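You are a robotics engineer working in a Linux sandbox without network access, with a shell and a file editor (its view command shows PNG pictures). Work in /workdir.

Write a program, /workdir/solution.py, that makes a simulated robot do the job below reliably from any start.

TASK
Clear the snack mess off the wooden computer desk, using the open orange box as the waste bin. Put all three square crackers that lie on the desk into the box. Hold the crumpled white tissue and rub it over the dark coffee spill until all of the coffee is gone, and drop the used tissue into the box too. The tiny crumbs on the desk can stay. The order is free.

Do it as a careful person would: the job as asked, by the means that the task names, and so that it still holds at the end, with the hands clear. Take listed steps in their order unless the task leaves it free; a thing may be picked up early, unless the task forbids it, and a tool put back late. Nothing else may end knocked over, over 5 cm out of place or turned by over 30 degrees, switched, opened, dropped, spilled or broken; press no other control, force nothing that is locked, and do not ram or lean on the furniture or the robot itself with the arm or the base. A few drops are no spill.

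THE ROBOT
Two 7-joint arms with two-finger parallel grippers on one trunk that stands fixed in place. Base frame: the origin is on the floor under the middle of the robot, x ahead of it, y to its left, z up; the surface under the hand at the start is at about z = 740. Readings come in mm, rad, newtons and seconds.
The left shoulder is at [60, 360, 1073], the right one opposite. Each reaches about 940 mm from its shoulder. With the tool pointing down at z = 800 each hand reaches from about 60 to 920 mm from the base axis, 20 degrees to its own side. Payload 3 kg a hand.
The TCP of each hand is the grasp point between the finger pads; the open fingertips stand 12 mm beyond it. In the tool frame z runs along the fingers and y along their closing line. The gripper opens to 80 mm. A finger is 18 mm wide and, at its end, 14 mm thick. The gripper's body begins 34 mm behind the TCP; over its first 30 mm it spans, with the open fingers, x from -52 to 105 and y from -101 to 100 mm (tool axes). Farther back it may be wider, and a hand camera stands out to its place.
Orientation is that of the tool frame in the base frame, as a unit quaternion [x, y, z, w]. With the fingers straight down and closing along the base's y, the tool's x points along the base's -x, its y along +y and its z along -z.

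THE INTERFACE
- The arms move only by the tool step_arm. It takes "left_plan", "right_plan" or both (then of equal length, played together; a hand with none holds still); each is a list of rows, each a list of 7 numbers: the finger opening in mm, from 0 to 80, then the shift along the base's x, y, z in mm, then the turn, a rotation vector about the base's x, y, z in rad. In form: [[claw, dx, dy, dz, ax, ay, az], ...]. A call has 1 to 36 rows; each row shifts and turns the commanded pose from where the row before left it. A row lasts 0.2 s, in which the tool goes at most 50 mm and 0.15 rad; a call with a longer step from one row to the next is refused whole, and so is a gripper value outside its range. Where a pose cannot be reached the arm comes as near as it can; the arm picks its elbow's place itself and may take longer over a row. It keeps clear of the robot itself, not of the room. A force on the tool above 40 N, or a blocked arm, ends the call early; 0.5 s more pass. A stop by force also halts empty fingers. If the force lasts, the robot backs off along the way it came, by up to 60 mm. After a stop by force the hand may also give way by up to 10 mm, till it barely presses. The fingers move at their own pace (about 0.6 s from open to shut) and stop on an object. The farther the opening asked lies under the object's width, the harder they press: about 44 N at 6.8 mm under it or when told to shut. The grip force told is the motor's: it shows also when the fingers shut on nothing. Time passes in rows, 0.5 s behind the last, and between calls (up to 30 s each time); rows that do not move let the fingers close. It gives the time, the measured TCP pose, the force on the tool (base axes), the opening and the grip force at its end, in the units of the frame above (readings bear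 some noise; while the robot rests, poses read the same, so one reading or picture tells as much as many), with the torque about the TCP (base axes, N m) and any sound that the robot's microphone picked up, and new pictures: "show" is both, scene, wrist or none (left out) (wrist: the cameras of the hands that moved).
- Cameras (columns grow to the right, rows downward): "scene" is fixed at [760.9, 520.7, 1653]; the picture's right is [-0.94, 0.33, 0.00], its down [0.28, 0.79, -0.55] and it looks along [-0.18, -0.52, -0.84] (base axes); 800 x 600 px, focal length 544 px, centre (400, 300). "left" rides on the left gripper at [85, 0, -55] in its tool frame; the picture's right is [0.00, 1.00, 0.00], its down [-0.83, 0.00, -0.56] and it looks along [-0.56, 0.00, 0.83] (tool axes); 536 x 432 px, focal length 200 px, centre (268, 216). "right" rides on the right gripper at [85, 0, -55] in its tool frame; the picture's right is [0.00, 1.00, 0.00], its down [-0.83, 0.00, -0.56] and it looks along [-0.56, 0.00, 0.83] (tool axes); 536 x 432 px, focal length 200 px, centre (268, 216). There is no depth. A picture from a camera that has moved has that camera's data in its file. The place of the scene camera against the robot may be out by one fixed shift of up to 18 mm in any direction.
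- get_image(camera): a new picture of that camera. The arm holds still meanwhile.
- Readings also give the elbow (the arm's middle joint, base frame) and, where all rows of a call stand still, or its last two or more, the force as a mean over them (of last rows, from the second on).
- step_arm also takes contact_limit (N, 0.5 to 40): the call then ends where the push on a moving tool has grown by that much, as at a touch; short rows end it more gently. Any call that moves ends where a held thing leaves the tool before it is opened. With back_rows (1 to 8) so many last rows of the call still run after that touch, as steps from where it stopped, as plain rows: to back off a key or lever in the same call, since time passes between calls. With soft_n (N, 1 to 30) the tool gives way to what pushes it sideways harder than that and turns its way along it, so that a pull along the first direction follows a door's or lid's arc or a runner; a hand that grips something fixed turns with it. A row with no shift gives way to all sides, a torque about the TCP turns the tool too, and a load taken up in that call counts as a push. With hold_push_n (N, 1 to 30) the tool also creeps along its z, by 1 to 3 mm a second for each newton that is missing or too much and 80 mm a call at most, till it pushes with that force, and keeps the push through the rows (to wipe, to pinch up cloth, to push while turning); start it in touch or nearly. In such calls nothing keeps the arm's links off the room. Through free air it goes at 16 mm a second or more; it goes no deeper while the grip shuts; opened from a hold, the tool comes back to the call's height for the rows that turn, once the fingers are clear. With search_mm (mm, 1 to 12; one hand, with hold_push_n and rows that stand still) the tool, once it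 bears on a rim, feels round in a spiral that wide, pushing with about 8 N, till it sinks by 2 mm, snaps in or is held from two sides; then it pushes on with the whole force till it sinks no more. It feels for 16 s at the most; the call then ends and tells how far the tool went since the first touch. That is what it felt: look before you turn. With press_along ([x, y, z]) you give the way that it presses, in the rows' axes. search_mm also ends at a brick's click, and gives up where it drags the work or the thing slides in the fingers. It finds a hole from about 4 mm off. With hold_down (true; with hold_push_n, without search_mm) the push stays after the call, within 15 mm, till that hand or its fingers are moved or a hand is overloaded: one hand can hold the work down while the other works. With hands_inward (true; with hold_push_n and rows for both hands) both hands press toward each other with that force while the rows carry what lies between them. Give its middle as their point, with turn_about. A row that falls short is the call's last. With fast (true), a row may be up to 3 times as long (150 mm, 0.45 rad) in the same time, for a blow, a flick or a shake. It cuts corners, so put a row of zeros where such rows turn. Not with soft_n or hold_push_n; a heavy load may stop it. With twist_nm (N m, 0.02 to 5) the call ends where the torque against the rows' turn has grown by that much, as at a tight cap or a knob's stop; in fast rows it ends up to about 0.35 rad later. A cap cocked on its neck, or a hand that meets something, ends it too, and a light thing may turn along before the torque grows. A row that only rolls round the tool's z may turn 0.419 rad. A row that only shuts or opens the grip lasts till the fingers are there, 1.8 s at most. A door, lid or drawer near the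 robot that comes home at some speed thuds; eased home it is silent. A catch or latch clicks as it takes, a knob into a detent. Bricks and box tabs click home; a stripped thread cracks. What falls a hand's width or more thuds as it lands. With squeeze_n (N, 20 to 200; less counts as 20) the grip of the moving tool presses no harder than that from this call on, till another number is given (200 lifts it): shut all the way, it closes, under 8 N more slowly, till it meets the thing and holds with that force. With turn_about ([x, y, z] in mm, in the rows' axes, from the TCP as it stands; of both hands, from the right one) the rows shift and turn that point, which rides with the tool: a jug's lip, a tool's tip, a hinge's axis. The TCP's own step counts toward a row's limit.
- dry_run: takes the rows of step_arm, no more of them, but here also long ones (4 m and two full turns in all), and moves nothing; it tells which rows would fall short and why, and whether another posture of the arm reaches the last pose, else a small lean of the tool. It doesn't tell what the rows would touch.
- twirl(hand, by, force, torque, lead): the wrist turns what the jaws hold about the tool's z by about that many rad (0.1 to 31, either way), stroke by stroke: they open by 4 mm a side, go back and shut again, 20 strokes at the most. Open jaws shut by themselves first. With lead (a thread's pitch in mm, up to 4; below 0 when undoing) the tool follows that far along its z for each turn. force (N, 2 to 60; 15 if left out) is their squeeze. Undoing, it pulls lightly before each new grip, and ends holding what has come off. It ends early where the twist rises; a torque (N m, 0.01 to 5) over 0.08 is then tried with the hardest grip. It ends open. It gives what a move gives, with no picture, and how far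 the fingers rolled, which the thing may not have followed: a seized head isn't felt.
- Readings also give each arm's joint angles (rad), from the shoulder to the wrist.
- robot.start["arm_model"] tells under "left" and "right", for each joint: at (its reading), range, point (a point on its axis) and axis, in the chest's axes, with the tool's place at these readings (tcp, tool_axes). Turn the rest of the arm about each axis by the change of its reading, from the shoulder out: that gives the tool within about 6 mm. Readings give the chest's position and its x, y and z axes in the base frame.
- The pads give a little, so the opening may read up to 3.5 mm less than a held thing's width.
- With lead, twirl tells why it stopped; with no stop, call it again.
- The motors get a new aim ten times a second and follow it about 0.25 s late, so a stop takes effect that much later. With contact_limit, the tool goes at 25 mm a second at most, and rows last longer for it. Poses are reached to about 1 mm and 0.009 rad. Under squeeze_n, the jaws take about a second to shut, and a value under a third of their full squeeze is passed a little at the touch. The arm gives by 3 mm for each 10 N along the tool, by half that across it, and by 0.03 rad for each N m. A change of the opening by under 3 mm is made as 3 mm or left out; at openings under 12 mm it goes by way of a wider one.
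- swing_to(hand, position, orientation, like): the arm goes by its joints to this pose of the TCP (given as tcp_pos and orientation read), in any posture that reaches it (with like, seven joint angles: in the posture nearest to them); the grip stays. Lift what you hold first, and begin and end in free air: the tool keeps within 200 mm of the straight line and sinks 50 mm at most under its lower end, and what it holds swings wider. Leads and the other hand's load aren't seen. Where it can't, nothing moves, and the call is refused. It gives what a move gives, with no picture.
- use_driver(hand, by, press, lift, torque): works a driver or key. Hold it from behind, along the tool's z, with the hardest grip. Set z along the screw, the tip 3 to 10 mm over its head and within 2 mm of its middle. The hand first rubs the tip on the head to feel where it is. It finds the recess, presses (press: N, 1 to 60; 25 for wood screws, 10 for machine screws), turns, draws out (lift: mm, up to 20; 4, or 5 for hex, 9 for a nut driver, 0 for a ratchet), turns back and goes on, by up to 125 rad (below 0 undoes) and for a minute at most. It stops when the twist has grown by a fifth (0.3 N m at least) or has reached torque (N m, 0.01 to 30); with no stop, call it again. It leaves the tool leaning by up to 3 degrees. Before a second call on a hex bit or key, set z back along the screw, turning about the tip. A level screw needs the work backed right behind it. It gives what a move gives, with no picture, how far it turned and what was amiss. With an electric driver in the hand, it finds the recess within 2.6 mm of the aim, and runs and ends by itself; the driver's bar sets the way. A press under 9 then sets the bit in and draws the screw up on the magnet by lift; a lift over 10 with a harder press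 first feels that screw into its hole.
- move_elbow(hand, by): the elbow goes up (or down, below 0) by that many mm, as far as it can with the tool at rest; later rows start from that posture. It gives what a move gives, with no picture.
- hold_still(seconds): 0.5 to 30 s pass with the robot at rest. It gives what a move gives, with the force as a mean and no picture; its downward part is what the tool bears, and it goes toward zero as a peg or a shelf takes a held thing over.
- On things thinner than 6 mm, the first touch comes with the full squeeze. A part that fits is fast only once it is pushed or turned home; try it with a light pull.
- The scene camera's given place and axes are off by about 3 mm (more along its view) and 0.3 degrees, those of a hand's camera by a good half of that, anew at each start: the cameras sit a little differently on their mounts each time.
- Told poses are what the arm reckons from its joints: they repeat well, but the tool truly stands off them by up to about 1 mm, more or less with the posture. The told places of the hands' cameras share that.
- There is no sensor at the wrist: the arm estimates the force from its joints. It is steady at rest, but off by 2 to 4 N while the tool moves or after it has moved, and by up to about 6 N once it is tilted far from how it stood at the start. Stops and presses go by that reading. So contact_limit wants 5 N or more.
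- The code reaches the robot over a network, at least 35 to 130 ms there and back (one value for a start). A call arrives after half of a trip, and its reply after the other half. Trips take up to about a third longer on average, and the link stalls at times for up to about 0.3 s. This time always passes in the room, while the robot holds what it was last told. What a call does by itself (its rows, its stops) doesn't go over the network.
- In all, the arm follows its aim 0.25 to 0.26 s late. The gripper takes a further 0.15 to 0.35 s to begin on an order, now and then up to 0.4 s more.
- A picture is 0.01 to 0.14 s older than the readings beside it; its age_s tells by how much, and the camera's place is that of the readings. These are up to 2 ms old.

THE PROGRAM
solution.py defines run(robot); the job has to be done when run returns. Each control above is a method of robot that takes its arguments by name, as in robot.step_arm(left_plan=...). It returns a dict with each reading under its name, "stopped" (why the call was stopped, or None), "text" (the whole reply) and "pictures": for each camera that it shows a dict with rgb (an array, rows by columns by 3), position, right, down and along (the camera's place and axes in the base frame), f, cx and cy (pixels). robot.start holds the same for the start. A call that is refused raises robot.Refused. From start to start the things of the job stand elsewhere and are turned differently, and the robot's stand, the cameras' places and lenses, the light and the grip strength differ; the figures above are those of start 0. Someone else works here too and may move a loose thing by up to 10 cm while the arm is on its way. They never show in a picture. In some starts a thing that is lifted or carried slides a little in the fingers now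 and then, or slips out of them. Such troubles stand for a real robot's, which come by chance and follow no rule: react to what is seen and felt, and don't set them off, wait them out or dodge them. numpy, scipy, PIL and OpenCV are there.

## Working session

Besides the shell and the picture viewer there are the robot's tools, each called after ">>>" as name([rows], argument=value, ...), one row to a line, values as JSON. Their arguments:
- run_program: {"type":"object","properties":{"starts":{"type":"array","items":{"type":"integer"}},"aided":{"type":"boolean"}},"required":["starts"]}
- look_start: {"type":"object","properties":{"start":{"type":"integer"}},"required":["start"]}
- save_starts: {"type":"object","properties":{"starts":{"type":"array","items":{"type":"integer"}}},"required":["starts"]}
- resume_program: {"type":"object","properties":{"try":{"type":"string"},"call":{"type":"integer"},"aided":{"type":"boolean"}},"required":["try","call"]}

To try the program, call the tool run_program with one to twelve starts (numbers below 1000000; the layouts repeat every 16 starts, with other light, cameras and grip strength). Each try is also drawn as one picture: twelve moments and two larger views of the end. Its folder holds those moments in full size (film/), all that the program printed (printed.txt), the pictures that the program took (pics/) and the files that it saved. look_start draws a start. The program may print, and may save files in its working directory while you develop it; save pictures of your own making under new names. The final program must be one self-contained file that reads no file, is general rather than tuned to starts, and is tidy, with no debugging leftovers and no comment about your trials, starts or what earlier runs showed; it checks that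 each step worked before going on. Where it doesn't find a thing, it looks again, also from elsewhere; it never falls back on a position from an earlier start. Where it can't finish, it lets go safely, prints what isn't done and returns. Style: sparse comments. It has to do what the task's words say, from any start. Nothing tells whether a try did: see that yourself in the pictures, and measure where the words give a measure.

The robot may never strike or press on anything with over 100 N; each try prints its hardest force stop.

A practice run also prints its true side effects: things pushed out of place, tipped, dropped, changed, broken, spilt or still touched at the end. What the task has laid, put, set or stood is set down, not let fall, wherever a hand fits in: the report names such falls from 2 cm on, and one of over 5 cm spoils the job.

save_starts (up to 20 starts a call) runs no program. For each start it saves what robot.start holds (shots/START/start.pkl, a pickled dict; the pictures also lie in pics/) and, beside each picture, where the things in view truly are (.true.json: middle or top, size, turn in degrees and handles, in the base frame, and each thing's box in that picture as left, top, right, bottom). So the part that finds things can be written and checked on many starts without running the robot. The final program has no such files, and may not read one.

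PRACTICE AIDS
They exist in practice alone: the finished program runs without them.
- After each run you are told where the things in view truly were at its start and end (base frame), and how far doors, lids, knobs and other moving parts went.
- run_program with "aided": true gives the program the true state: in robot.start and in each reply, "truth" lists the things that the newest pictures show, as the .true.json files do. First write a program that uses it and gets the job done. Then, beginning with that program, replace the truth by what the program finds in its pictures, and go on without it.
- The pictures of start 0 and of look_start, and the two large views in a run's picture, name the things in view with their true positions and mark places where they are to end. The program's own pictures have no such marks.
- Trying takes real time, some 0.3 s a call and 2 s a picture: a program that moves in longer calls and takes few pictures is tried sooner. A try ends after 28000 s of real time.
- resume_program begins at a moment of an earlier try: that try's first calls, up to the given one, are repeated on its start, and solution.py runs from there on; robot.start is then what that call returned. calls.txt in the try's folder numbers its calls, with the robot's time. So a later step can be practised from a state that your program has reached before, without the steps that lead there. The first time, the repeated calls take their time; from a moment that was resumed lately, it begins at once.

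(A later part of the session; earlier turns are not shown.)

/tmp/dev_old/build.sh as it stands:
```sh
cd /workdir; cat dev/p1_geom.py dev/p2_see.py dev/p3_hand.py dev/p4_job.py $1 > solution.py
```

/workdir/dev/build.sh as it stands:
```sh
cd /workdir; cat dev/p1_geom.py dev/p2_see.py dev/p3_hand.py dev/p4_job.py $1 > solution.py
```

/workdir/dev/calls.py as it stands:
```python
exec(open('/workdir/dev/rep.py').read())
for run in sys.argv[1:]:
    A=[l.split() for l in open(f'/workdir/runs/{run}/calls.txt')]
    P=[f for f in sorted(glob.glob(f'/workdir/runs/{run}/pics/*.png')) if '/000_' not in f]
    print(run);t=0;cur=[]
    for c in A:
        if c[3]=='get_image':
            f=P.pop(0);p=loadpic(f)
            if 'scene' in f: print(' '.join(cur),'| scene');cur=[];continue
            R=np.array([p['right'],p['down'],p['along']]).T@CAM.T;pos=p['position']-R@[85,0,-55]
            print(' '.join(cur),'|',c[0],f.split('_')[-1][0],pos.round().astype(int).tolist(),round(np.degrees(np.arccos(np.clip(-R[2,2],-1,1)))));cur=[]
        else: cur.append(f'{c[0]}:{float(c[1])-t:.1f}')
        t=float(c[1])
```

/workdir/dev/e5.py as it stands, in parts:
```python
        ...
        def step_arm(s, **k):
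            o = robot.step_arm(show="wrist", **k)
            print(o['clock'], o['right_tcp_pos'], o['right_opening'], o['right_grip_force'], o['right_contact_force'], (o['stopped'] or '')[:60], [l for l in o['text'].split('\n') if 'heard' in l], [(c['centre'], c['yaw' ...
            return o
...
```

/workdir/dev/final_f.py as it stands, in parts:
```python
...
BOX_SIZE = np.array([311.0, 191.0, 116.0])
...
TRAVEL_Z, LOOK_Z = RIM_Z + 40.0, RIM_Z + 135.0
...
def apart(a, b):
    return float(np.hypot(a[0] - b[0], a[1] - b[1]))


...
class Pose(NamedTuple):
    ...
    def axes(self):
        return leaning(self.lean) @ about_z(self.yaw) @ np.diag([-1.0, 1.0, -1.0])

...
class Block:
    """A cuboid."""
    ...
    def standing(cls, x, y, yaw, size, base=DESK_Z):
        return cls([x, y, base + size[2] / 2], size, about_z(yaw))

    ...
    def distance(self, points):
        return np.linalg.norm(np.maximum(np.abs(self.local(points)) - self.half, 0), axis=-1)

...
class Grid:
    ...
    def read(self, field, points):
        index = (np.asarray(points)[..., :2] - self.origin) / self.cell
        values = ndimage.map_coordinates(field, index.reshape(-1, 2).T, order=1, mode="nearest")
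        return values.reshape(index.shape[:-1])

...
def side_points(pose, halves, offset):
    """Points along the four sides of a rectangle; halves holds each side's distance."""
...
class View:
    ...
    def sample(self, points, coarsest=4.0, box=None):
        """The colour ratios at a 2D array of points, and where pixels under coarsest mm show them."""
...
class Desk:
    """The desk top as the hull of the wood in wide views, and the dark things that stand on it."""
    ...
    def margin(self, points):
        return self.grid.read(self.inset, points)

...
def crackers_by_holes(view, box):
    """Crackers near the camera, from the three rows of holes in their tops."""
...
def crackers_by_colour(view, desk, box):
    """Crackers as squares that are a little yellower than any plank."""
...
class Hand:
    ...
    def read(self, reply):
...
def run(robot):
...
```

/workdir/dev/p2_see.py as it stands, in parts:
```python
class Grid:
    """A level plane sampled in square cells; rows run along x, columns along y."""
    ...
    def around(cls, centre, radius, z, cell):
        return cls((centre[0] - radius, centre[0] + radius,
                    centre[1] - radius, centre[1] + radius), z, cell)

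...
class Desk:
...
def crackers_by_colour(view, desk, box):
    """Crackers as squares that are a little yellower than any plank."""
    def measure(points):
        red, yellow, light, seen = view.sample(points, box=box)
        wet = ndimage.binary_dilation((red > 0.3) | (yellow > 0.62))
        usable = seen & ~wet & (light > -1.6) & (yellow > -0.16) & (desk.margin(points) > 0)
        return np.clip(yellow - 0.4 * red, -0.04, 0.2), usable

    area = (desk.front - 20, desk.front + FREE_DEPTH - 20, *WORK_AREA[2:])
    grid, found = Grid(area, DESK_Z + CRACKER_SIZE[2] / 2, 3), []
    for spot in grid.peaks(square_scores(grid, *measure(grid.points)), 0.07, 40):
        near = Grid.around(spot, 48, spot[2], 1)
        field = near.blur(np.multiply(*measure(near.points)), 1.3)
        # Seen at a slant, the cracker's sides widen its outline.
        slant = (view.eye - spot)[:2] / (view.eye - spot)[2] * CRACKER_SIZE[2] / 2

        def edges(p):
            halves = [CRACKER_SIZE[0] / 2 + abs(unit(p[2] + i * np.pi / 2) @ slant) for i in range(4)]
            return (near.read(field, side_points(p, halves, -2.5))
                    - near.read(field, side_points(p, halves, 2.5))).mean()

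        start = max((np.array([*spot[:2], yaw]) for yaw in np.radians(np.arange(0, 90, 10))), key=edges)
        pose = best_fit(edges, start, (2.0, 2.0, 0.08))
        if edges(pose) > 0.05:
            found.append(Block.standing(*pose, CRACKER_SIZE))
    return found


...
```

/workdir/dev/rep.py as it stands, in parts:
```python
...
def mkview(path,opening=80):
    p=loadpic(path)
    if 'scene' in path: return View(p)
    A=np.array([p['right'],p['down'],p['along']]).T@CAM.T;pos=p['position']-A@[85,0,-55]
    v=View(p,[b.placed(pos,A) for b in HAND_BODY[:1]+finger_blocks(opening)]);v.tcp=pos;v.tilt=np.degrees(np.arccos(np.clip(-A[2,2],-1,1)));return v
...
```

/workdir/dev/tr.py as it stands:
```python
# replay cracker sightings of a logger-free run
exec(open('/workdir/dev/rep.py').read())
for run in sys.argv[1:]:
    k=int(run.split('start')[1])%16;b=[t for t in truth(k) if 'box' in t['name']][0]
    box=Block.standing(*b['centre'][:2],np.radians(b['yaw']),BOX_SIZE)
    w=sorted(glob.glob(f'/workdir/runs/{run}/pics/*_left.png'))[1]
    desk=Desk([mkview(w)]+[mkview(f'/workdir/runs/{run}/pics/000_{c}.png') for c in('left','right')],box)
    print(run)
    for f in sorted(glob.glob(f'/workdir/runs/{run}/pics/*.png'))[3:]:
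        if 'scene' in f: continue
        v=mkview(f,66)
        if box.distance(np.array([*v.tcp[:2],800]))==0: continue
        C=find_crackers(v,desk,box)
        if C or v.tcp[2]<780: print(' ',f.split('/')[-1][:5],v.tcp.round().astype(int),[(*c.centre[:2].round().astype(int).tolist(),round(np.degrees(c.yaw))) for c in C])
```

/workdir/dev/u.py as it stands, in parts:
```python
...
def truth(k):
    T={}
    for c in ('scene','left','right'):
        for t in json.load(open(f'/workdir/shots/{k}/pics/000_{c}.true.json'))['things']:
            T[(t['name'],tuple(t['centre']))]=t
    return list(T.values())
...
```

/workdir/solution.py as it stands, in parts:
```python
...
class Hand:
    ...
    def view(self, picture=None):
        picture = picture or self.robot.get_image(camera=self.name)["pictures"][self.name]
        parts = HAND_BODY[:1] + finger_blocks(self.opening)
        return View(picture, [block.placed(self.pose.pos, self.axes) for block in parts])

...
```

View /tmp/b.png

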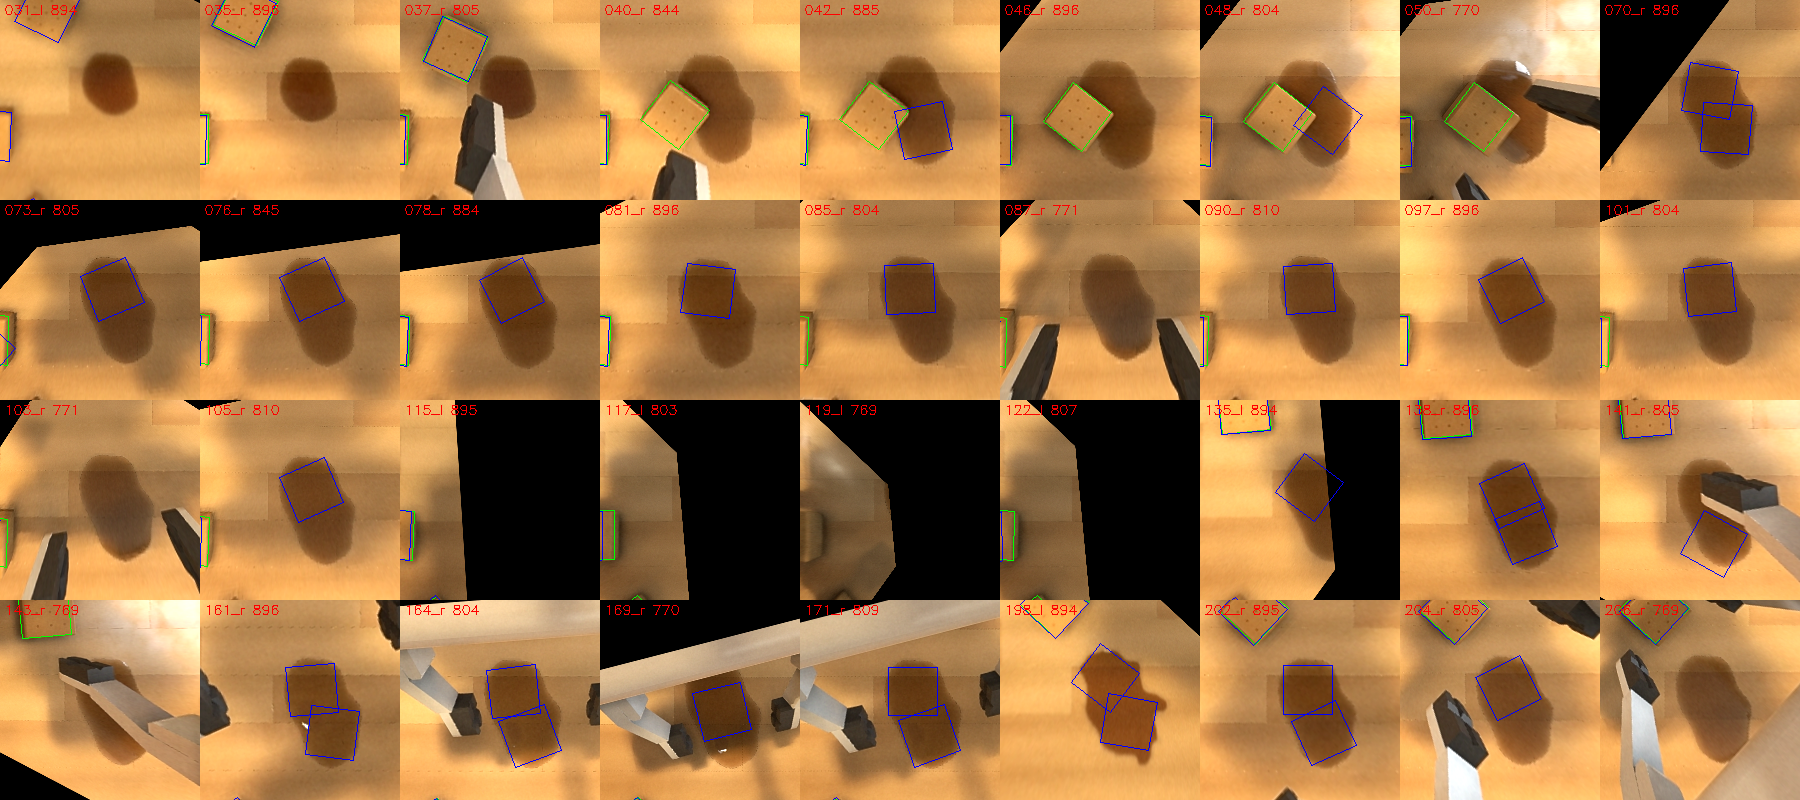

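```bash
cd /workdir && cat > /tmp/c9.py <<'EOF'
exec(open('/workdir/dev/rep.py').read())
import os,pickle
from multiprocessing import Pool
def one(run):
    cv2.setNumThreads(1)
    k=int(run.split('start')[1])%16;T=truth(k);b=[t for t in T if 'box' in t['name']][0]
    box=Block.standing(*b['centre'][:2],np.radians(b['yaw']),BOX_SIZE)
    w=sorted(glob.glob(f'/workdir/runs/{run}/pics/*_left.png'))[1]
    desk=Desk([mkview(w)]+[mkview(f'/workdir/runs/{run}/pics/000_{c}.png') for c in('left','right')],box)
    out=[];known=[t['centre'] for t in T if 'cracker' in t['name']];cand=[]
    for f in sorted(glob.glob(f'/workdir/runs/{run}/pics/*.png'))[3:]:
        v=mkview(f,66)
        if 'scene' not in f:
            if abs(v.tilt-11.46)<0.7 and abs(v.tcp[2]-TRAVEL_Z)<4 and len(out)>20: break
            if box.distance(np.array([*v.tcp[:2],800]))==0: continue
            if v.tcp[2]<900 and v.tcp[2]>790: known+= [c.centre for c in crackers_by_holes(v,box)]
        for c in crackers_by_colour(v,desk,box):
            if not(desk.margin(c.centre)>0 and box.distance(c.centre)>12): continue
            a=np.linspace(-15,15,16);P=c.centre+np.stack(np.meshgrid(a,a,[0.],indexing='ij'),-1)[:,:,0]@c.axes.T
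            r,y,l,s=v.sample(P,5.0,box)
            ring=side_points(np.array([*c.centre[:2],c.yaw]),[22]*4,9);ring=np.dstack([ring,np.full((4,40),744.)])
            R,Y,L,S=v.sample(ring,5.0,box)
            if s.sum()<5: continue
            out.append([run,f.split('/')[-1][:5],c.centre[:2],np.median(r[s]),np.median(y[s]),np.median(l[s]),np.median(l[s])-np.median(L[S]) if S.any() else 0])
    for o in out: o.append(min(apart(o[2],p) for p in known)<14)
    return out
runs=[r for r in sorted(os.listdir('/workdir/runs')) if r[:3] in('019','027','041','043','044')]
with Pool(2) as P: A=sum(P.map(one,runs,1),[])
pickle.dump(A,open('/tmp/c9.pkl','wb'))
EOF
timeout 3000 python3 /tmp/c9.py; python3 - <<'EOF'
import pickle,numpy as np
np.set_printoptions(precision=2,suppress=True,linewidth=200)
A=pickle.load(open('/tmp/c9.pkl','rb'))
T=np.array([a[3:7] for a in A if a[7]]);print(len(T));print(np.percentile(T,[0,0.5,2,50,98,99.5,100],axis=0))
for a in A:
    if not a[7] or a[4]>0.27: print(a[0][-3:],a[1],a[2].round(),np.array(a[3:7]),a[7])
EOF
```

```text
1529
[[-0.06  0.03 -0.7  -0.43]
 [-0.    0.05 -0.59 -0.2 ]
 [ 0.    0.06 -0.49 -0.12]
 [ 0.05  0.13 -0.16  0.07]
 [ 0.08  0.22  0.24  0.25]
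 [ 0.1   0.25  0.3   0.45]
 [ 0.15  0.26  0.51  0.66]]
209 058_l [684. -29.] [ 0.04  0.19 -0.09 -0.26] False
210 038_r [815. 139.] [ 0.07  0.19  0.02 -0.04] False
217 058_r [736. 190.] [ 0.28  0.15 -1.17 -1.02] False
218 090_r [655. -52.] [0.06 0.2  0.14 0.13] False
218 116_l [643. -73.] [ 0.06  0.15 -0.11 -0.01] False
221 013_r [842. 177.] [ 0.04  0.17 -0.   -0.07] False
223 064_l [935. 332.] [ 0.04  0.07 -1.43 -1.08] False
224 011_r [861. 234.] [ 0.01  0.14  0.08 -0.01] False
225 063_l [681. -31.] [0.05 0.21 0.15 0.07] False
234 038_l [869.  19.] [0.03 0.17 0.12 0.03] False
235 022_r [872.  37.] [0.08 0.23 0.06 0.03] False
239 109_l [876.   6.] [0.03 0.14 0.09 0.04] False
241 127_r [799. 140.] [ 0.25  0.26 -1.05 -0.92] False
248 013_r [854. 182.] [ 0.05  0.17  0.09 -0.  ] False
250 087_l [937. 382.] [ 0.06  0.11 -1.52 -1.15] False
251 067_l [845.  52.] [ 0.05  0.18  0.08 -0.03] False
253 012_r [841. 175.] [ 0.03  0.15 -0.04 -0.13] False
253 069_l [812. 148.] [ 0.02  0.11 -0.1   0.14] False
253 132_l [724. 138.] [ 0.27  0.43 -0.7  -0.72] False
259 015_r [803.  13.] [0.07 0.2  0.13 0.04] False
266 013_r [841.  32.] [ 0.13  0.31 -0.38 -0.38] False
271 042_r [772. 101.] [ 0.18  0.24 -0.91 -0.7 ] False
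271 048_r [764. 105.] [ 0.23  0.47 -0.9  -0.7 ] False
271 070_r [737.  89.] [ 0.19  0.39 -0.91 -0.59] False
271 070_r [771. 103.] [ 0.2   0.48 -0.98 -0.5 ] False
271 073_r [736.  91.] [ 0.16  0.25 -0.91 -0.59] False
271 076_r [735.  91.] [ 0.18  0.43 -0.95 -0.64] False
271 078_r [737.  91.] [ 0.18  0.47 -0.96 -0.58] False
271 081_r [737.  87.] [ 0.21  0.51 -0.97 -0.62] False
271 085_r [735.  89.] [ 0.16  0.23 -0.91 -0.6 ] False
271 090_r [735.  88.] [ 0.16  0.21 -0.9  -0.58] False
271 097_r [736.  90.] [ 0.19  0.45 -0.93 -0.6 ] False
271 101_r [736.  89.] [ 0.16  0.2  -0.91 -0.6 ] False
271 105_r [736.  90.] [ 0.16  0.21 -0.9  -0.56] False
271 119_l [777. -38.] [ 0.07  0.16 -0.17  0.34] False
271 135_l [734.  88.] [ 0.2   0.44 -1.04 -0.8 ] False
271 138_r [741.  91.] [ 0.22  0.5  -0.98 -0.65] False
271 138_r [775. 104.] [ 0.21  0.49 -1.   -0.67] False
271 141_r [784.  92.] [ 0.15  0.17 -0.8  -0.78] False
271 161_r [736.  91.] [ 0.16  0.34 -0.81 -0.53] False
271 161_r [775. 109.] [ 0.14  0.29 -0.82 -0.46] False
271 164_r [738.  93.] [ 0.16  0.35 -0.89 -0.58] False
271 164_r [777. 107.] [ 0.12  0.25 -0.87 -0.51] False
271 169_r [756. 100.] [ 0.17  0.38 -1.07 -0.28] False
271 171_r [737.  92.] [ 0.17  0.38 -0.91 -0.58] False
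271 171_r [777. 107.] [ 0.13  0.26 -0.87 -0.53] False
271 198_l [725.  85.] [ 0.28  0.45 -0.8  -0.61] False
271 198_l [765. 106.] [ 0.28  0.41 -0.78 -0.65] False
271 202_r [736.  87.] [ 0.21  0.48 -0.95 -0.62] False
271 202_r [775. 101.] [ 0.16  0.23 -0.88 -0.58] False
271 204_r [734.  87.] [ 0.15  0.15 -0.82 -0.59] False
271 226_r [733.  91.] [ 0.17  0.37 -0.8  -0.49] False
271 226_r [779. 107.] [ 0.15  0.33 -0.81 -0.52] False
271 229_r [737.  93.] [ 0.2   0.42 -0.94 -0.64] False
271 229_r [777. 108.] [ 0.19  0.38 -0.79 -0.66] False
271 234_r [737.  92.] [ 0.19  0.42 -1.   -0.58] False
271 234_r [777. 106.] [ 0.14  0.3  -0.89 -0.72] False
271 242_r [734.  91.] [ 0.17  0.37 -0.82 -0.53] False
271 242_r [777. 108.] [ 0.15  0.32 -0.84 -0.5 ] False
271 245_r [738.  92.] [ 0.18  0.38 -0.92 -0.57] False
271 245_r [777. 107.] [ 0.14  0.28 -0.88 -0.54] False
271 247_r [746.  94.] [ 0.18  0.38 -1.02 -0.34] False
271 255_r [734.  91.] [ 0.19  0.39 -0.95 -0.57] False
271 255_r [777. 108.] [ 0.19  0.38 -0.91 -0.55] False
271 259_l [732.  90.] [ 0.2   0.41 -0.56 -0.56] False
271 259_l [771. 104.] [ 0.2   0.45 -0.57 -0.46] False
271 265_l [732.  94.] [ 0.23  0.38 -0.58 -0.67] False
271 265_l [772. 114.] [ 0.23  0.41 -0.59 -0.63] False
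```

```bash
cd /workdir && python3 - <<'EOF'
import pickle,numpy as np
np.set_printoptions(precision=3,suppress=True,linewidth=200)
A=pickle.load(open('/tmp/c9.pkl','rb'))
for k in (0.15,0.2,0.25,0.3):
    T=np.sort([a[3]-k*a[5] for a in A if a[7]]);F=np.sort([a[3]-k*a[5] for a in A if not a[7] and a[5]<-0.5])
    print(k,'true top',T[-8:],'false low',F[:5])
EOF
python3 dev/tr.py 044_start265 | head -50; python3 dev/calls.py 044_start265 | head -75; python3 dev/spills.py 044_start260 044_start271
```

```text
0.15 true top [0.16  0.161 0.167 0.195 0.202 0.206 0.212 0.217] false low [0.251 0.254 0.259 0.261 0.27 ]
0.2 true top [0.181 0.185 0.192 0.226 0.23  0.231 0.238 0.243] false low [0.294 0.302 0.303 0.306 0.313]
0.25 true top [0.202 0.202 0.222 0.256 0.257 0.258 0.26  0.274] false low [0.334 0.337 0.343 0.345 0.347]
0.3 true top [0.233 0.234 0.253 0.28  0.281 0.285 0.288 0.305] false low [0.362 0.374 0.381 0.384 0.39 ]
044_start265
  007_l [ 670  219 1019] [(648, 25, 48), (730, 19, 95), (822, 250, 70)]
  011_r [648  25 896] [(648, 25, 48), (731, 18, 5)]
  013_r [648  24 804] [(648, 23, 48), (733, 17, 5)]
  016_r [648  24 770] [(648, 23, 48)]
  029_l [823 249 895] [(824, 251, 68), (731, 15, 31)]
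  031_l [823 252 804] [(822, 252, 68)]
  033_l [822 252 769] [(821, 252, 68)]
  048_l [669  95 894] [(670, 93, 67), (647, 19, 45), (716, 19, 7)]
  052_r [671  93 897] [(649, 17, 45), (732, 18, 5), (674, 93, 67)]
  055_r [674  93 806] [(732, 18, 5), (673, 93, 67), (649, 17, 44)]
  057_r [673  94 768] [(649, 17, 45), (733, 18, 5), (674, 94, 68)]
  070_l [732  18 895] [(668, 95, 68), (649, 19, 44), (730, 20, 5)]
  073_l [730  20 805] [(669, 96, 67), (650, 20, 45), (730, 21, 5)]
  075_l [730  20 768] [(651, 22, 45), (730, 23, 5)]
  087_l [625 170 895] [(625, 169, 4), (666, 98, 67), (647, 19, 44)]
  091_r [624 167 897] [(627, 166, 5), (670, 94, 67), (650, 16, 45)]
  094_r [627 167 804] [(626, 167, 5), (648, 16, 45)]
  096_r [626 167 770] [(628, 167, 5)]
  108_r [670  94 896] [(650, 17, 45), (670, 95, 68), (626, 167, 5)]
  110_r [670  96 805] [(650, 17, 44), (670, 96, 68)]
  112_r [670  95 770] [(650, 18, 45), (670, 97, 68)]
  132_r [627 167 896] [(627, 168, 5)]
  135_r [627 169 805] [(627, 169, 5)]
  137_r [627 169 770] [(626, 168, 5)]
  156_r [647  22 897] [(648, 17, 45)]
  159_r [644  21 805] [(648, 16, 44)]
  161_r [644  21 769] [(649, 16, 45)]
044_start265
1:1.7 2:2.9 | 3 r [756, -150, 991] 0
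4:3.2 5:1.8 | 6 l [670, 219, 1019] 0
7:3.8 8:2.8 | 9 r [648, 25, 896] 20
10:2.1 | 11 r [648, 24, 804] 20
12:1.7 | 13 r [648, 24, 770] 20
14:5.3 15:0.7 16:1.4 17:1.2 18:1.2 19:1.5 20:0.8 21:2.8 22:2.5 | 23 l [823, 249, 895] 0
24:2.8 | 25 l [823, 252, 804] 1
26:1.6 | 27 l [822, 252, 769] 0
28:5.6 29:0.7 30:1.4 31:0.8 32:2.1 33:4.6 34:0.7 35:0.8 36:0.7 37:1.4 38:1.6 | 39 l [669, 95, 894] 1
40:3.7 41:3.7 | 42 r [671, 93, 897] 1
43:2.0 | 44 r [674, 93, 806] 0
45:2.4 | 46 r [673, 94, 768] 0
47:5.8 48:0.8 49:1.9 50:1.3 51:1.2 52:1.3 53:1.0 54:4.0 55:3.1 | 56 l [732, 18, 895] 10
57:2.0 | 58 l [730, 20, 805] 10
59:1.7 | 60 l [730, 20, 768] 10
61:5.5 62:0.7 63:1.9 64:0.8 65:1.9 66:4.4 67:0.7 68:1.2 69:1.5 | 70 l [625, 170, 895] 10
71:4.0 72:4.1 | 73 r [624, 167, 897] 0
74:2.8 | 75 r [627, 167, 804] 0
76:1.6 | 77 r [626, 167, 770] 1
78:5.4 79:0.8 80:0.7 81:1.4 82:1.4 83:1.1 84:1.4 85:0.7 86:2.4 | 87 r [670, 94, 896] 0
88:2.3 | 89 r [670, 96, 805] 0
90:1.6 | 91 r [670, 95, 770] 0
92:6.1 93:0.8 94:1.3 95:1.6 96:2.1 | 97 r [757, -151, 992] 0
98:1.6 99:1.1 100:9.7 101:0.7 102:0.8 103:1.1 104:1.4 105:1.1 | 106 r [757, -151, 992] 0
107:2.9 | 108 r [627, 167, 896] 0
109:2.0 | 110 r [627, 169, 805] 0
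111:1.6 | 112 r [627, 169, 770] 1
113:5.5 114:0.7 115:1.7 116:1.6 117:2.1 | 118 r [756, -152, 992] 0
119:1.6 120:1.2 121:9.8 122:0.7 123:0.8 124:1.3 125:1.5 126:1.2 | 127 r [756, -151, 990] 1
128:5.4 | 129 r [647, 22, 897] 15
130:2.0 | 131 r [644, 21, 805] 15
132:1.6 | 133 r [644, 21, 769] 15
134:5.6 135:0.7 136:1.4 137:1.5 138:4.6 | 139 r [756, -151, 990] 0
140:1.4 141:1.2 142:9.0 143:0.8 144:0.8 145:1.3 146:1.4 147:1.2 | 148 r [757, -151, 992] 0
 | 149 r [757, -150, 992] 0
150:3.5 151:2.3 | 152 l [714, 378, 925] 1
153:1.4 | 154 l [714, 378, 784] 0
155:5.0 156:1.1 157:5.8 158:2.3 159:1.0 160:3.3 | 161 r [706, 161, 896] 11
162:0.8 | 163 r [703, 161, 895] 12
164:3.3 165:1.9 166:1.1 167:4.2 168:7.7 169:3.6 170:1.6 171:1.9 172:3.4 | 173 r [703, 161, 897] 11
174:3.4 175:1.8 176:1.2 177:4.4 178:7.7 179:7.8 180:6.4 181:1.7 182:1.5 183:3.5 | 184 r [702, 162, 896] 11
185:3.4 186:1.8 187:1.3 188:4.4 189:7.8 190:7.7 191:1.0 192:1.5 193:2.2 194:3.4 | 195 r [702, 161, 896] 11
196:2.2 | 197 r [757, -152, 990] 0
198:3.3 199:3.1 200:2.1 201:1.8 202:1.5 | 203 l [685, 79, 924] 0
204:3.2 205:3.7 | 206 r [679, 77, 925] 0
207:1.4 | 208 r [680, 76, 785] 0
209:5.1 210:1.1 211:4.8 212:1.5 213:0.8 214:1.2 215:1.7 | 216 r [757, -152, 992] 0
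217:1.2 218:1.2 219:8.4 220:1.8 221:1.7 222:0.8 | 223 r [758, -151, 992] 0
```

View /tmp/s.png

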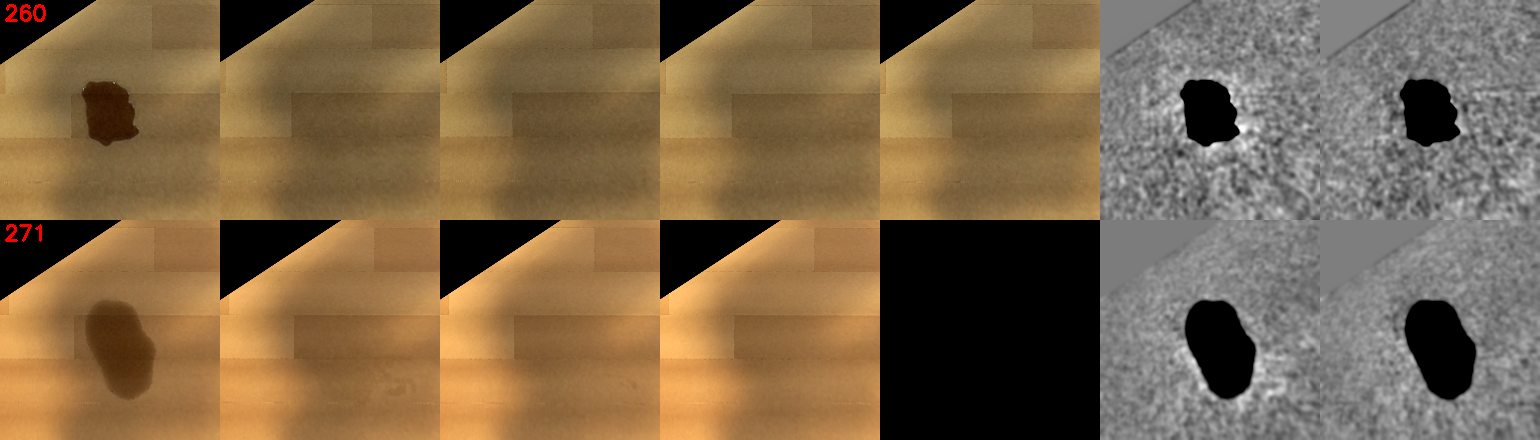

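```bash
cd /workdir && python3 - <<'EOF'
p='dev/p2_see.py';s=open(p).read()
def rep(a,b):
    global s
    assert s.count(a)==1,a
    s=s.replace(a,b)
rep('''    """Crackers as squares that are a little yellower than any plank."""''','''    """Crackers as squares that are a little yellower than any plank, and less brown than thin coffee."""''')
rep('''        if edges(pose) > 0.05:
''','''        red, _, light, _ = view.sample(Grid.around(pose, 14, spot[2], 2).points)
        if edges(pose) > 0.05 and np.median(red - 0.2 * light) < 0.26:
''')
open(p,'w').write(s)
EOF
sh dev/build.sh; cp solution.py dev/final_g.py; python3 dev/tr.py 044_start271 | sed -n 8,60p; cat dev/p9_log.py; sh dev/build.sh dev/p9_log.py
```

```text
  035_r [664  33 897] [(667, 31, 64), (780, -24, 0), (869, 16, 42)]
  037_r [667  31 805] [(699, 40, 63), (781, -25, -1), (875, 11, 45)]
  040_r [667  31 845] [(759, 57, 52), (780, -25, -2), (868, 18, 44)]
  042_r [668  31 885] [(759, 57, 52), (780, -25, -1), (869, 16, 43)]
  046_r [760  57 896] [(781, -21, -1), (760, 60, 52), (869, 19, 41)]
  048_r [760  61 804] [(782, -22, -1), (760, 60, 52), (870, 20, 41)]
  050_r [757  55 770] [(782, -22, 0), (761, 61, 52), (872, 20, 41)]
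  070_r [764 105 896] [(869, 19, 41)]
  073_r [771 104 805] [(781, -25, -1), (880, 9, 47)]
  076_r [771 104 845] [(781, -24, -1), (869, 17, 40)]
  078_r [771 104 885] [(781, -24, -1), (870, 17, 41)]
  081_r [732  88 897] [(781, -23, -1), (870, 18, 41)]
  085_r [737  87 805] [(782, -25, -1)]
  087_r [736  89 771] [(784, -26, -1)]
  090_r [736  89 810] [(782, -25, -1)]
  097_r [735  89 897] [(781, -24, -2), (870, 16, 42)]
  101_r [737  90 804] [(783, -24, -1)]
  103_r [736  89 771] [(784, -25, -1)]
  105_r [736  89 811] [(782, -24, -2)]
  115_l [782 -19 895] [(863, 21, 41), (777, -20, -1)]
  117_l [777 -20 804] [(862, 22, 41), (777, -19, -1)]
  119_l [776 -19 770] [(777, -38, 0)]
  122_l [776 -19 808] [(862, 22, 41), (777, -19, -1)]
  135_l [662  34 895] [(662, 30, 5), (864, 21, 43)]
  138_r [663  29 896] [(666, 31, 5), (870, 20, 40)]
  141_r [666  32 806] [(666, 31, 5)]
  143_r [666  31 770] [(666, 31, 5)]
  161_r [774 105 897] [(864, 22, 41)]
  164_r [775 109 804] [(865, 22, 41)]
  169_r [778 107 770] [(864, 22, 41)]
  171_r [778 106 809] [(865, 22, 41)]
  181_l [859  30 895] [(863, 20, 41)]
  183_l [856  27 804] [(862, 21, 41)]
  185_l [855  28 769] []
  187_l [855  29 808] [(863, 20, 41)]
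  198_l [649  50 895] [(658, 39, 47)]
  202_r [659  39 896] [(664, 39, 47)]
  204_r [663  39 805] [(663, 39, 47)]
  206_r [663  39 769] [(663, 39, 46)]
  234_r [738  93 769] []
  247_r [772 105 769] []


_run = run


def run(robot):
    import time, sys
    np.set_printoptions(precision=1, suppress=True, linewidth=200)
    log = open("log.txt", "w")
    state = {"n": 0}

    class Proxy:
        start, Refused = robot.start, robot.Refused

        def __getattr__(self, name):
            def call(**k):
                r = getattr(robot, name)(**k)
                state["n"] += 1
                f, who = sys._getframe(1), []
                while f and f.f_code.co_name != "run":
                    who.append(f.f_code.co_name); f = f.f_back
                who = "<".join(w for w in who if w not in ("play", "send", "attempt", "_run"))[:70]
                if name == "step_arm":
                    h = "left" if "left_plan" in k else "right"
                    print(state["n"], f"t{r['clock']}", h[0].upper(), r[h + "_tcp_pos"], "o", r[h + "_opening"], r[h + "_grip_force"],
                          "f", r[h + "_contact_force"], "q", np.round(r[h + "_joint angles"], 2).tolist(), who, ("STOP " + r["stopped"][:150]) if r["stopped"] else "",
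                          *[l for l in r["text"].split("\n") if "sound" in l or "heard" in l], file=log, flush=True)
                else:
                    print(state["n"], name, k.get("camera"), who, file=log, flush=True)
                    if r.get("truth"):
                        print("    TRUTH", [(t["name"][:4], t["centre"], t.get("yaw")) for t in r["truth"] if t["name"] in ("cracker", "shoe box", "crumpled tissue")], file=log, flush=True)
                return r
            return call

    def spy(name, show):
        f = globals()[name]

        def g(*a, **k):
            r = f(*a, **k)
            print("   ", name, None if r is None else show(r), file=log, flush=True)
            return r
        globals()[name] = g
    blk = lambda b: (*b.centre[:2].round(1).tolist(), round(float(np.degrees(b.yaw))))
    spy("find_box", blk)
    spy("find_crackers", lambda r: [blk(b) for b in r])
    spy("find_clean_tissue", lambda r: (r.mean(0), len(r) * 4))
    spy("find_used_tissue", lambda r: (r.mean(0), len(r) * 4))
    spy("find_coffee", lambda r: (r.min(0), r.max(0)))
    spy("find_binned", lambda r: [p[:2].round().tolist() for p in r])
    spy("find_film", lambda r: (round(len(r) * 2.25), r.min(0), r.max(0)) if len(r) else 0)
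    spy("crumpled_area", round)
    import builtins

    def both(*a, **k):
        builtins.print(*a, **k)
        if "file" not in k:
            builtins.print("   PRINT", *a, file=log, flush=True)
    globals()["print"] = both
    t0 = time.time()
    try:
        _run(Proxy())
    finally:
        print("real", round(time.time() - t0))
```

>>> run_program(starts=[265,271])

```text
start 265: the program ran to its end; ended at 390 s after 185 calls; force stops 0; side effects: none; picture: runs/045_start265/film.png
truly, at the start (base frame, mm): cracker middle [648.0, 25.0, 744.0], turned 138.0 degrees; shoe box middle [755.0, -150.0, 798.0], turned 0.0 degrees; cracker middle [731.0, 19.0, 744.0], turned -175.0 degrees; cracker middle [825.0, 252.0, 744.0], turned -22.0 degrees; crumpled tissue middle [716.0, 382.0, 745.0], its own corners [[599.0, 351.0, 742.0], [775.0, 278.0, 741.0], [835.0, 414.0, 740.0], [656.0, 486.0, 747.0]], 98% lying open
truly, at the end (base frame, mm): cracker middle [721.0, -129.0, 748.0], turned -91.0 degrees; shoe box middle [755.0, -150.0, 798.0], turned 0.0 degrees; cracker middle [721.0, -123.0, 757.0], turned -180.0 degrees; cracker middle [793.0, -125.0, 748.0], turned 90.0 degrees; crumpled tissue middle [740.0, -120.0, 767.0], its own corners [[795.0, -127.0, 753.0], [772.0, -58.0, 784.0], [680.0, -127.0, 748.0], [721.0, -139.0, 811.0]], 34% lying open; white laptop lid middle [745.0, -440.0, 754.0], turned to -0.0 degrees (shut 0.0, open 110.0); white laptop middle [750.0, -440.0, 745.0], turned 180.0 degrees
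truly, parts that move: monitor power key slides from 0 (shut) to 2 (open) mm: -0 at the start, -0 to -0 on the way, -0 at the end; white laptop lid turns from 0 (shut) to 110 (open) degrees: -0 at the start, -0 to -0 on the way, -0 at the end; black laptop power key slides from 0 (shut) to 2 (open) mm: -0 at the start, -0 to -0 on the way, -0 at the end; black laptop lid turns from 0 (shut) to 110 (open) degrees: 94 at the start, 94 to 94 on the way, 94 at the end
real 1076

start 271: the program ran to its end; ended at 444 s after 215 calls; force stops 0; side effects: none; picture: runs/045_start271/film.png
truly, at the start (base frame, mm): cracker middle [865.0, 20.0, 744.0], turned 41.0 degrees; shoe box middle [801.0, -223.0, 798.0], turned 92.0 degrees; cracker middle [778.0, -21.0, 744.0], turned 179.0 degrees; cracker middle [880.0, 134.0, 744.0], turned 63.0 degrees; crumpled tissue middle [716.0, 282.0, 745.0], its own corners [[599.0, 251.0, 742.0], [775.0, 178.0, 741.0], [835.0, 314.0, 740.0], [656.0, 386.0, 747.0]], 98% lying open; black vape middle [934.0, 322.0, 784.0], turned -10.0 degrees
truly, at the end (base frame, mm): cracker middle [776.0, -189.0, 748.0], turned -88.0 degrees; shoe box middle [801.0, -223.0, 798.0], turned 92.0 degrees; cracker middle [774.0, -258.0, 748.0], turned -88.0 degrees; cracker middle [827.0, -261.0, 748.0], turned 92.0 degrees; crumpled tissue middle [814.0, -263.0, 760.0], its own corners [[821.0, -178.0, 746.0], [733.0, -282.0, 744.0], [865.0, -316.0, 774.0], [862.0, -283.0, 789.0]], 41% lying open; white laptop lid middle [745.0, -540.0, 754.0], turned to -0.0 degrees (shut 0.0, open 110.0); white laptop middle [750.0, -540.0, 745.0], turned 180.0 degrees
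truly, parts that move: white laptop lid turns from 0 (shut) to 110 (open) degrees: -0 at the start, -0 to -0 on the way, -0 at the end; monitor power key slides from 0 (shut) to 2 (open) mm: -0 at the start, -0 to -0 on the way, -0 at the end; black laptop power key slides from 0 (shut) to 2 (open) mm: -0 at the start, -0 to -0 on the way, -0 at the end; black laptop lid turns from 0 (shut) to 110 (open) degrees: 94 at the start, 94 to 94 on the way, 94 at the end
real 1199
```

```bash
cd /workdir && cp dev/final_g.py solution.py; grep -B3 -A2 "take<pick_cracker" runs/045_start265/log.txt | cut -c1-200 | sed 's/q \[[^]]*\]//' ; echo; grep -h "take<pick_cracker" runs/*/log.txt | awk '{print $8,$9}' | sort -k2 -n | awk '{printf "%s/%s  ",$1,$2}'; echo; sed -n 12,24p runs/044_start265/calls.txt | cut -c1-400
```

```text
    find_crackers [(648.9, 22.5, 48)]
14 t26.8 R [647.9, 23.8, 754.3] o 66.0 0.0 f [-0.5, 1.3, -4.8]  feel<pick_cracker<carry_cracker<clear_crackers STOP stopped in row 22 (right hand): the forc
15 t27.5 R [648.1, 23.7, 755.7] o 66.0 0.0 f [0.0, 0.5, -4.1]  move<lift_off<pick_cracker<carry_cracker<clear_crackers 
16 t28.9 R [648.1, 23.8, 755.8] o 43.9 6.0 f [0.1, 0.7, -4.1]  take<pick_cracker<carry_cracker<clear_crackers 
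17 t30.6 R [647.8, 23.6, 895.7] o 43.9 6.1 f [-1.6, 0.4, -4.5]  move<rise<travel<look_at_box<lower_into_box<carry_cracker<clear_cracke 
18 t35.1 R [758.0, -150.9, 992.0] o 43.9 6.2 f [-0.2, 2.2, -1.9]  move<travel<look_at_box<lower_into_box<carry_cracker<clear_crackers 
--
    find_crackers [(821.5, 252.7, 69)]
35 t68.2 L [821.8, 251.8, 752.2] o 66.0 0.1 f [0.2, -0.6, -1.1]  feel<pick_cracker<carry_cracker<clear_crackers STOP stopped in row 21 (left hand): the fo
36 t68.9 L [821.8, 251.6, 753.2] o 66.0 0.0 f [0.7, -0.6, -1.1]  move<lift_off<pick_cracker<carry_cracker<clear_crackers 
37 t70.3 L [821.8, 251.5, 753.2] o 43.7 6.9 f [0.6, -0.6, -1.1]  take<pick_cracker<carry_cracker<clear_crackers 
38 t71.2 L [821.8, 252.3, 767.3] o 43.7 7.3 f [-0.5, 0.1, -0.9]  move<carry_cracker<clear_crackers 
39 t73.5 L [669.8, 94.2, 768.0] o 43.7 7.3 f [0.2, 0.3, -0.2]  move<carry_cracker<clear_crackers 
--
    find_crackers [(674.6, 92.2, 68)]
53 t98.9 R [672.5, 92.2, 752.2] o 65.8 0.1 f [0.3, 2.5, -2.8]  feel<pick_cracker<carry_cracker<clear_crackers STOP stopped in row 22 (right hand): the forc
54 t99.7 R [672.6, 92.0, 753.1] o 65.9 0.0 f [-1.3, 1.5, -2.8]  move<lift_off<pick_cracker<carry_cracker<clear_crackers 
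55 t101.3 R [672.6, 92.0, 753.2] o 43.8 6.4 f [-1.3, 1.4, -2.7]  take<pick_cracker<carry_cracker<clear_crackers 
56 t103.0 R [672.8, 91.6, 897.0] o 43.8 6.0 f [0.4, 1.9, -2.7]  move<rise<travel<look_at_box<lower_into_box<carry_cracker<clear_cracke 
57 t106.7 R [756.7, -151.3, 990.1] o 43.8 6.4 f [-0.9, 2.5, -1.9]  move<travel<look_at_box<lower_into_box<carry_cracker<clear_crackers 
--
74 t139.9 L [730.7, 21.1, 753.2] o 65.8 0.1 f [-0.6, 0.2, 0.5]  feel<pick_cracker<carry_cracker<clear_crackers STOP stopped in row 22 (left hand): the for
75 t140.7 L [730.7, 21.1, 753.9] o 65.8 0.0 f [-0.4, 0.2, 0.1]  move<lift_off<pick_cracker<carry_cracker<clear_crackers 
76 t141.4 L [730.5, 21.0, 754.9] o 65.8 0.2 f [-0.2, 0.5, -0.1]  move<lift_off<pick_cracker<carry_cracker<clear_crackers 
77 t143.3 L [730.5, 21.0, 754.8] o 43.7 6.1 f [-0.3, 0.5, 0.0]  take<pick_cracker<carry_cracker<clear_crackers 
78 t144.1 L [729.9, 21.7, 768.5] o 43.7 6.6 f [0.1, -1.0, 0.2]  move<carry_cracker<clear_crackers 
79 t145.2 L [684.7, 64.6, 769.2] o 43.7 6.2 f [1.3, -0.1, -0.5]  move<carry_cracker<clear_crackers 
--
    find_crackers [(687.2, 63.7, 5)]
93 t171.0 R [687.5, 63.4, 753.5] o 65.6 0.2 f [-0.4, -0.2, -2.5]  feel<pick_cracker<carry_cracker<clear_crackers STOP stopped in row 21 (right hand): the 
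94 t171.8 R [687.5, 63.2, 754.6] o 65.6 0.1 f [0.0, 1.4, -4.0]  move<lift_off<pick_cracker<carry_cracker<clear_crackers 
95 t172.9 R [687.4, 63.2, 754.6] o 43.8 4.9 f [0.0, 1.4, -4.0]  take<pick_cracker<carry_cracker<clear_crackers 
96 t174.4 R [688.0, 62.6, 896.6] o 43.8 4.7 f [-0.2, 0.7, -2.6]  move<rise<travel<look_at_box<lower_into_box<carry_cracker<clear_cracke 
97 t176.3 R [756.0, -151.3, 990.2] o 43.8 4.6 f [0.6, 0.6, -3.2]  move<travel<look_at_box<lower_into_box<carry_cracker<clear_crackers 

41.7/0.0  41.8/0.0  41.8/0.0  42.0/0.0  41.6/0.1  42.6/0.1  44.0/3.8  43.7/4.0  43.7/4.2  43.7/4.6  43.7/4.8  43.8/4.9  43.8/4.9  43.8/4.9  43.8/5.1  43.8/5.2  43.7/5.4  43.7/5.5  43.7/5.6  43.9/5.6  43.7/5.8  43.8/5.9  43.7/6.0  43.7/6.0  43.8/6.0  43.9/6.0  43.7/6.1  43.7/6.1  43.7/6.1  43.7/6.1  43.7/6.1  43.8/6.1  43.9/6.1  43.8/6.2  43.9/6.2  43.7/6.3  43.9/6.3  43.7/6.4  43.7/6.4  43.8/6.4  43.7/6.5  43.9/6.6  43.7/6.8  43.7/6.8  43.8/6.8  43.7/6.9  43.7/6.9  43.7/6.9  43.7/6.9  43.7/7.0  43.9/7.0  43.7/7.1  43.7/7.1  43.9/7.1  43.7/7.3  43.7/7.3  43.7/7.4  43.7/7.6  43.7/7.6  43.7/7.7  43.7/7.8  43.7/7.9  43.8/7.9  43.8/8.1  43.7/8.2  43.8/8.2  43.7/8.4  43.8/8.4  43.8/8.7  43.5/8.8  43.7/8.8  43.6/9.0  43.8/9.0  43.8/9.1  43.7/9.3  43.7/9.3  43.8/9.3  43.5/9.5  43.6/9.7  43.6/9.8  43.5/10.0  43.6/10.0  43.6/10.0  43.5/10.1  43.6/10.1  43.6/10.2  43.7/10.2  43.7/10.2  43.6/10.4  43.6/10.5  43.6/10.6  43.6/10.6  43.7/10.6  43.6/10.7  43.6/10.7  43.6/10.7  43.6/10.9  43.6/10.9  43.7/10.9  43.7/10.9  43.6/11.0  43.6/11.0  43.7/11.0  43.5/11.1  43.6/11.1  43.6/11.1  43.8/11.1  43.5/11.2  43.6/11.2  43.6/11.3  43.5/11.4  43.6/11.4  43.6/11.5  43.6/11.5  43.5/11.9  43.5/12.0  43.7/12.0  43.5/12.2  43.5/12.3  43.5/12.4  43.5/12.5  43.5/12.5  43.5/12.7  43.5/12.7  43.5/12.8  43.5/13.1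  43.5/13.5  44.2/14.8  44.8/17.8  
12 20.2 s step_arm
13 20.2 s get_image
14 25.5 s step_arm
15 26.2 s step_arm
16 27.6 s step_arm
17 28.8 s step_arm
18 30.0 s step_arm
19 31.5 s step_arm
20 32.3 s step_arm
21 35.1 s step_arm
22 37.6 s step_arm
23 37.6 s get_image
24 40.4 s step_arm
```

```bash
cd /workdir && cat > solution.py <<'EOF'
def run(robot):
    s = robot.start
    def show(tag, r):
        print(tag, r["right_tcp_pos"], r["right_opening"], r["right_grip_force"], r["right_contact_force"], r["stopped"])
    show("at", s)
    for i in range(2):
        show("still", robot.step_arm(right_plan=[[41.5, 0, 0, 0, 0, 0, 0]] * 2))
    for dz in (3, 10, 35, 35):
        show("up", robot.step_arm(right_plan=[[41.5, 0, 0, dz, 0, 0, 0]]))
EOF
```

```text
(no output)
```

>>> resume_program(try="044_start265", call=16)

```text
start 265: the program ran to its end; ended at 33 s after 6 calls; force stops 0; side effects: none; picture: runs/046_start265/film.png
truly, at the start (base frame, mm): cracker middle [648.0, 25.0, 744.0], turned 138.0 degrees; shoe box middle [755.0, -150.0, 798.0], turned 0.0 degrees; cracker middle [731.0, 19.0, 744.0], turned -175.0 degrees; cracker middle [825.0, 252.0, 744.0], turned -22.0 degrees; crumpled tissue middle [716.0, 382.0, 745.0], its own corners [[599.0, 351.0, 742.0], [775.0, 278.0, 741.0], [835.0, 414.0, 740.0], [656.0, 486.0, 747.0]], 98% lying open
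truly, at the end (base frame, mm): cracker middle [650.0, 23.0, 744.0], turned 132.0 degrees; shoe box middle [755.0, -150.0, 798.0], turned 0.0 degrees; cracker middle [731.0, 19.0, 744.0], turned -175.0 degrees; cracker middle [825.0, 252.0, 744.0], turned -22.0 degrees; crumpled tissue middle [716.0, 382.0, 745.0], its own corners [[599.0, 351.0, 742.0], [775.0, 278.0, 741.0], [835.0, 414.0, 740.0], [656.0, 486.0, 747.0]], 98% lying open; monitor power key middle [1042.0, -33.0, 806.0], slid to -0.0 (shut 0.0, open 2.0); tied charging lead middle [1086.0, 0.0, 751.0], turned 86.0 degrees
truly, parts that move: monitor power key slides from 0 (shut) to 2 (open) mm: -0 at the start, -0 to -0 on the way, -0 at the end; white laptop lid turns from 0 (shut) to 110 (open) degrees: -0 at the start, -0 to -0 on the way, -0 at the end
at [649.1, 23.1, 756.2] 43.8 5.8 [1.2, 0.3, -3.2] None
still [649.0, 23.2, 756.1] 43.8 6.6 [0.8, 0.7, -3.4] None
still [649.0, 23.2, 756.1] 43.8 5.7 [0.9, 0.6, -3.3] None
up [649.0, 23.1, 759.1] 43.8 5.9 [-0.3, 1.3, -2.6] None
up [648.9, 23.4, 769.3] 41.2 0.0 [0.2, 1.3, -3.2] stopped in row 1 (right hand): the held thing left the tool; the commanded pose is now the measured one
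up [649.2, 23.3, 804.9] 41.2 0.0 [-0.7, 1.2, -2.9] None
up [649.0, 23.1, 839.9] 41.2 0.1 [0.1, 1.7, -4.0] None
```

>>> resume_program(try="044_start265", call=17)

```text
start 265: the program ran to its end; ended at 34 s after 6 calls; force stops 0; side effects: cracker is still touched; picture: runs/047_start265/film.png
truly, at the start (base frame, mm): cracker middle [648.0, 25.0, 744.0], turned 138.0 degrees; shoe box middle [755.0, -150.0, 798.0], turned 0.0 degrees; cracker middle [731.0, 19.0, 744.0], turned -175.0 degrees; cracker middle [825.0, 252.0, 744.0], turned -22.0 degrees; crumpled tissue middle [716.0, 382.0, 745.0], its own corners [[599.0, 351.0, 742.0], [775.0, 278.0, 741.0], [835.0, 414.0, 740.0], [656.0, 486.0, 747.0]], 98% lying open
truly, at the end (base frame, mm): cracker middle [649.0, 23.0, 966.0], turned 131.0 degrees; shoe box middle [755.0, -150.0, 798.0], turned 0.0 degrees; cracker middle [731.0, 19.0, 744.0], turned -175.0 degrees; cracker middle [825.0, 252.0, 744.0], turned -22.0 degrees; crumpled tissue middle [716.0, 382.0, 745.0], its own corners [[599.0, 351.0, 742.0], [775.0, 278.0, 741.0], [835.0, 414.0, 740.0], [656.0, 486.0, 747.0]], 98% lying open; monitor power key middle [1042.0, -33.0, 806.0], slid to -0.0 (shut 0.0, open 2.0)
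truly, parts that move: monitor power key slides from 0 (shut) to 2 (open) mm: -0 at the start, -0 to -0 on the way, -0 at the end
at [648.8, 23.4, 896.3] 43.8 6.1 [-0.8, 0.2, -1.7] None
still [648.8, 23.4, 895.7] 43.8 6.1 [-0.1, 0.1, -3.0] None
still [648.8, 23.4, 895.8] 43.8 6.0 [0.0, 0.1, -3.0] None
up [648.7, 23.2, 898.7] 43.8 6.2 [0.1, 1.4, -2.9] None
up [649.0, 23.3, 908.6] 43.8 6.0 [-0.9, 1.5, -3.5] None
up [648.6, 23.0, 943.7] 43.7 6.4 [-1.8, 1.0, -2.1] None
up [649.0, 22.9, 978.6] 43.7 5.7 [2.2, 3.0, -3.9] None
```

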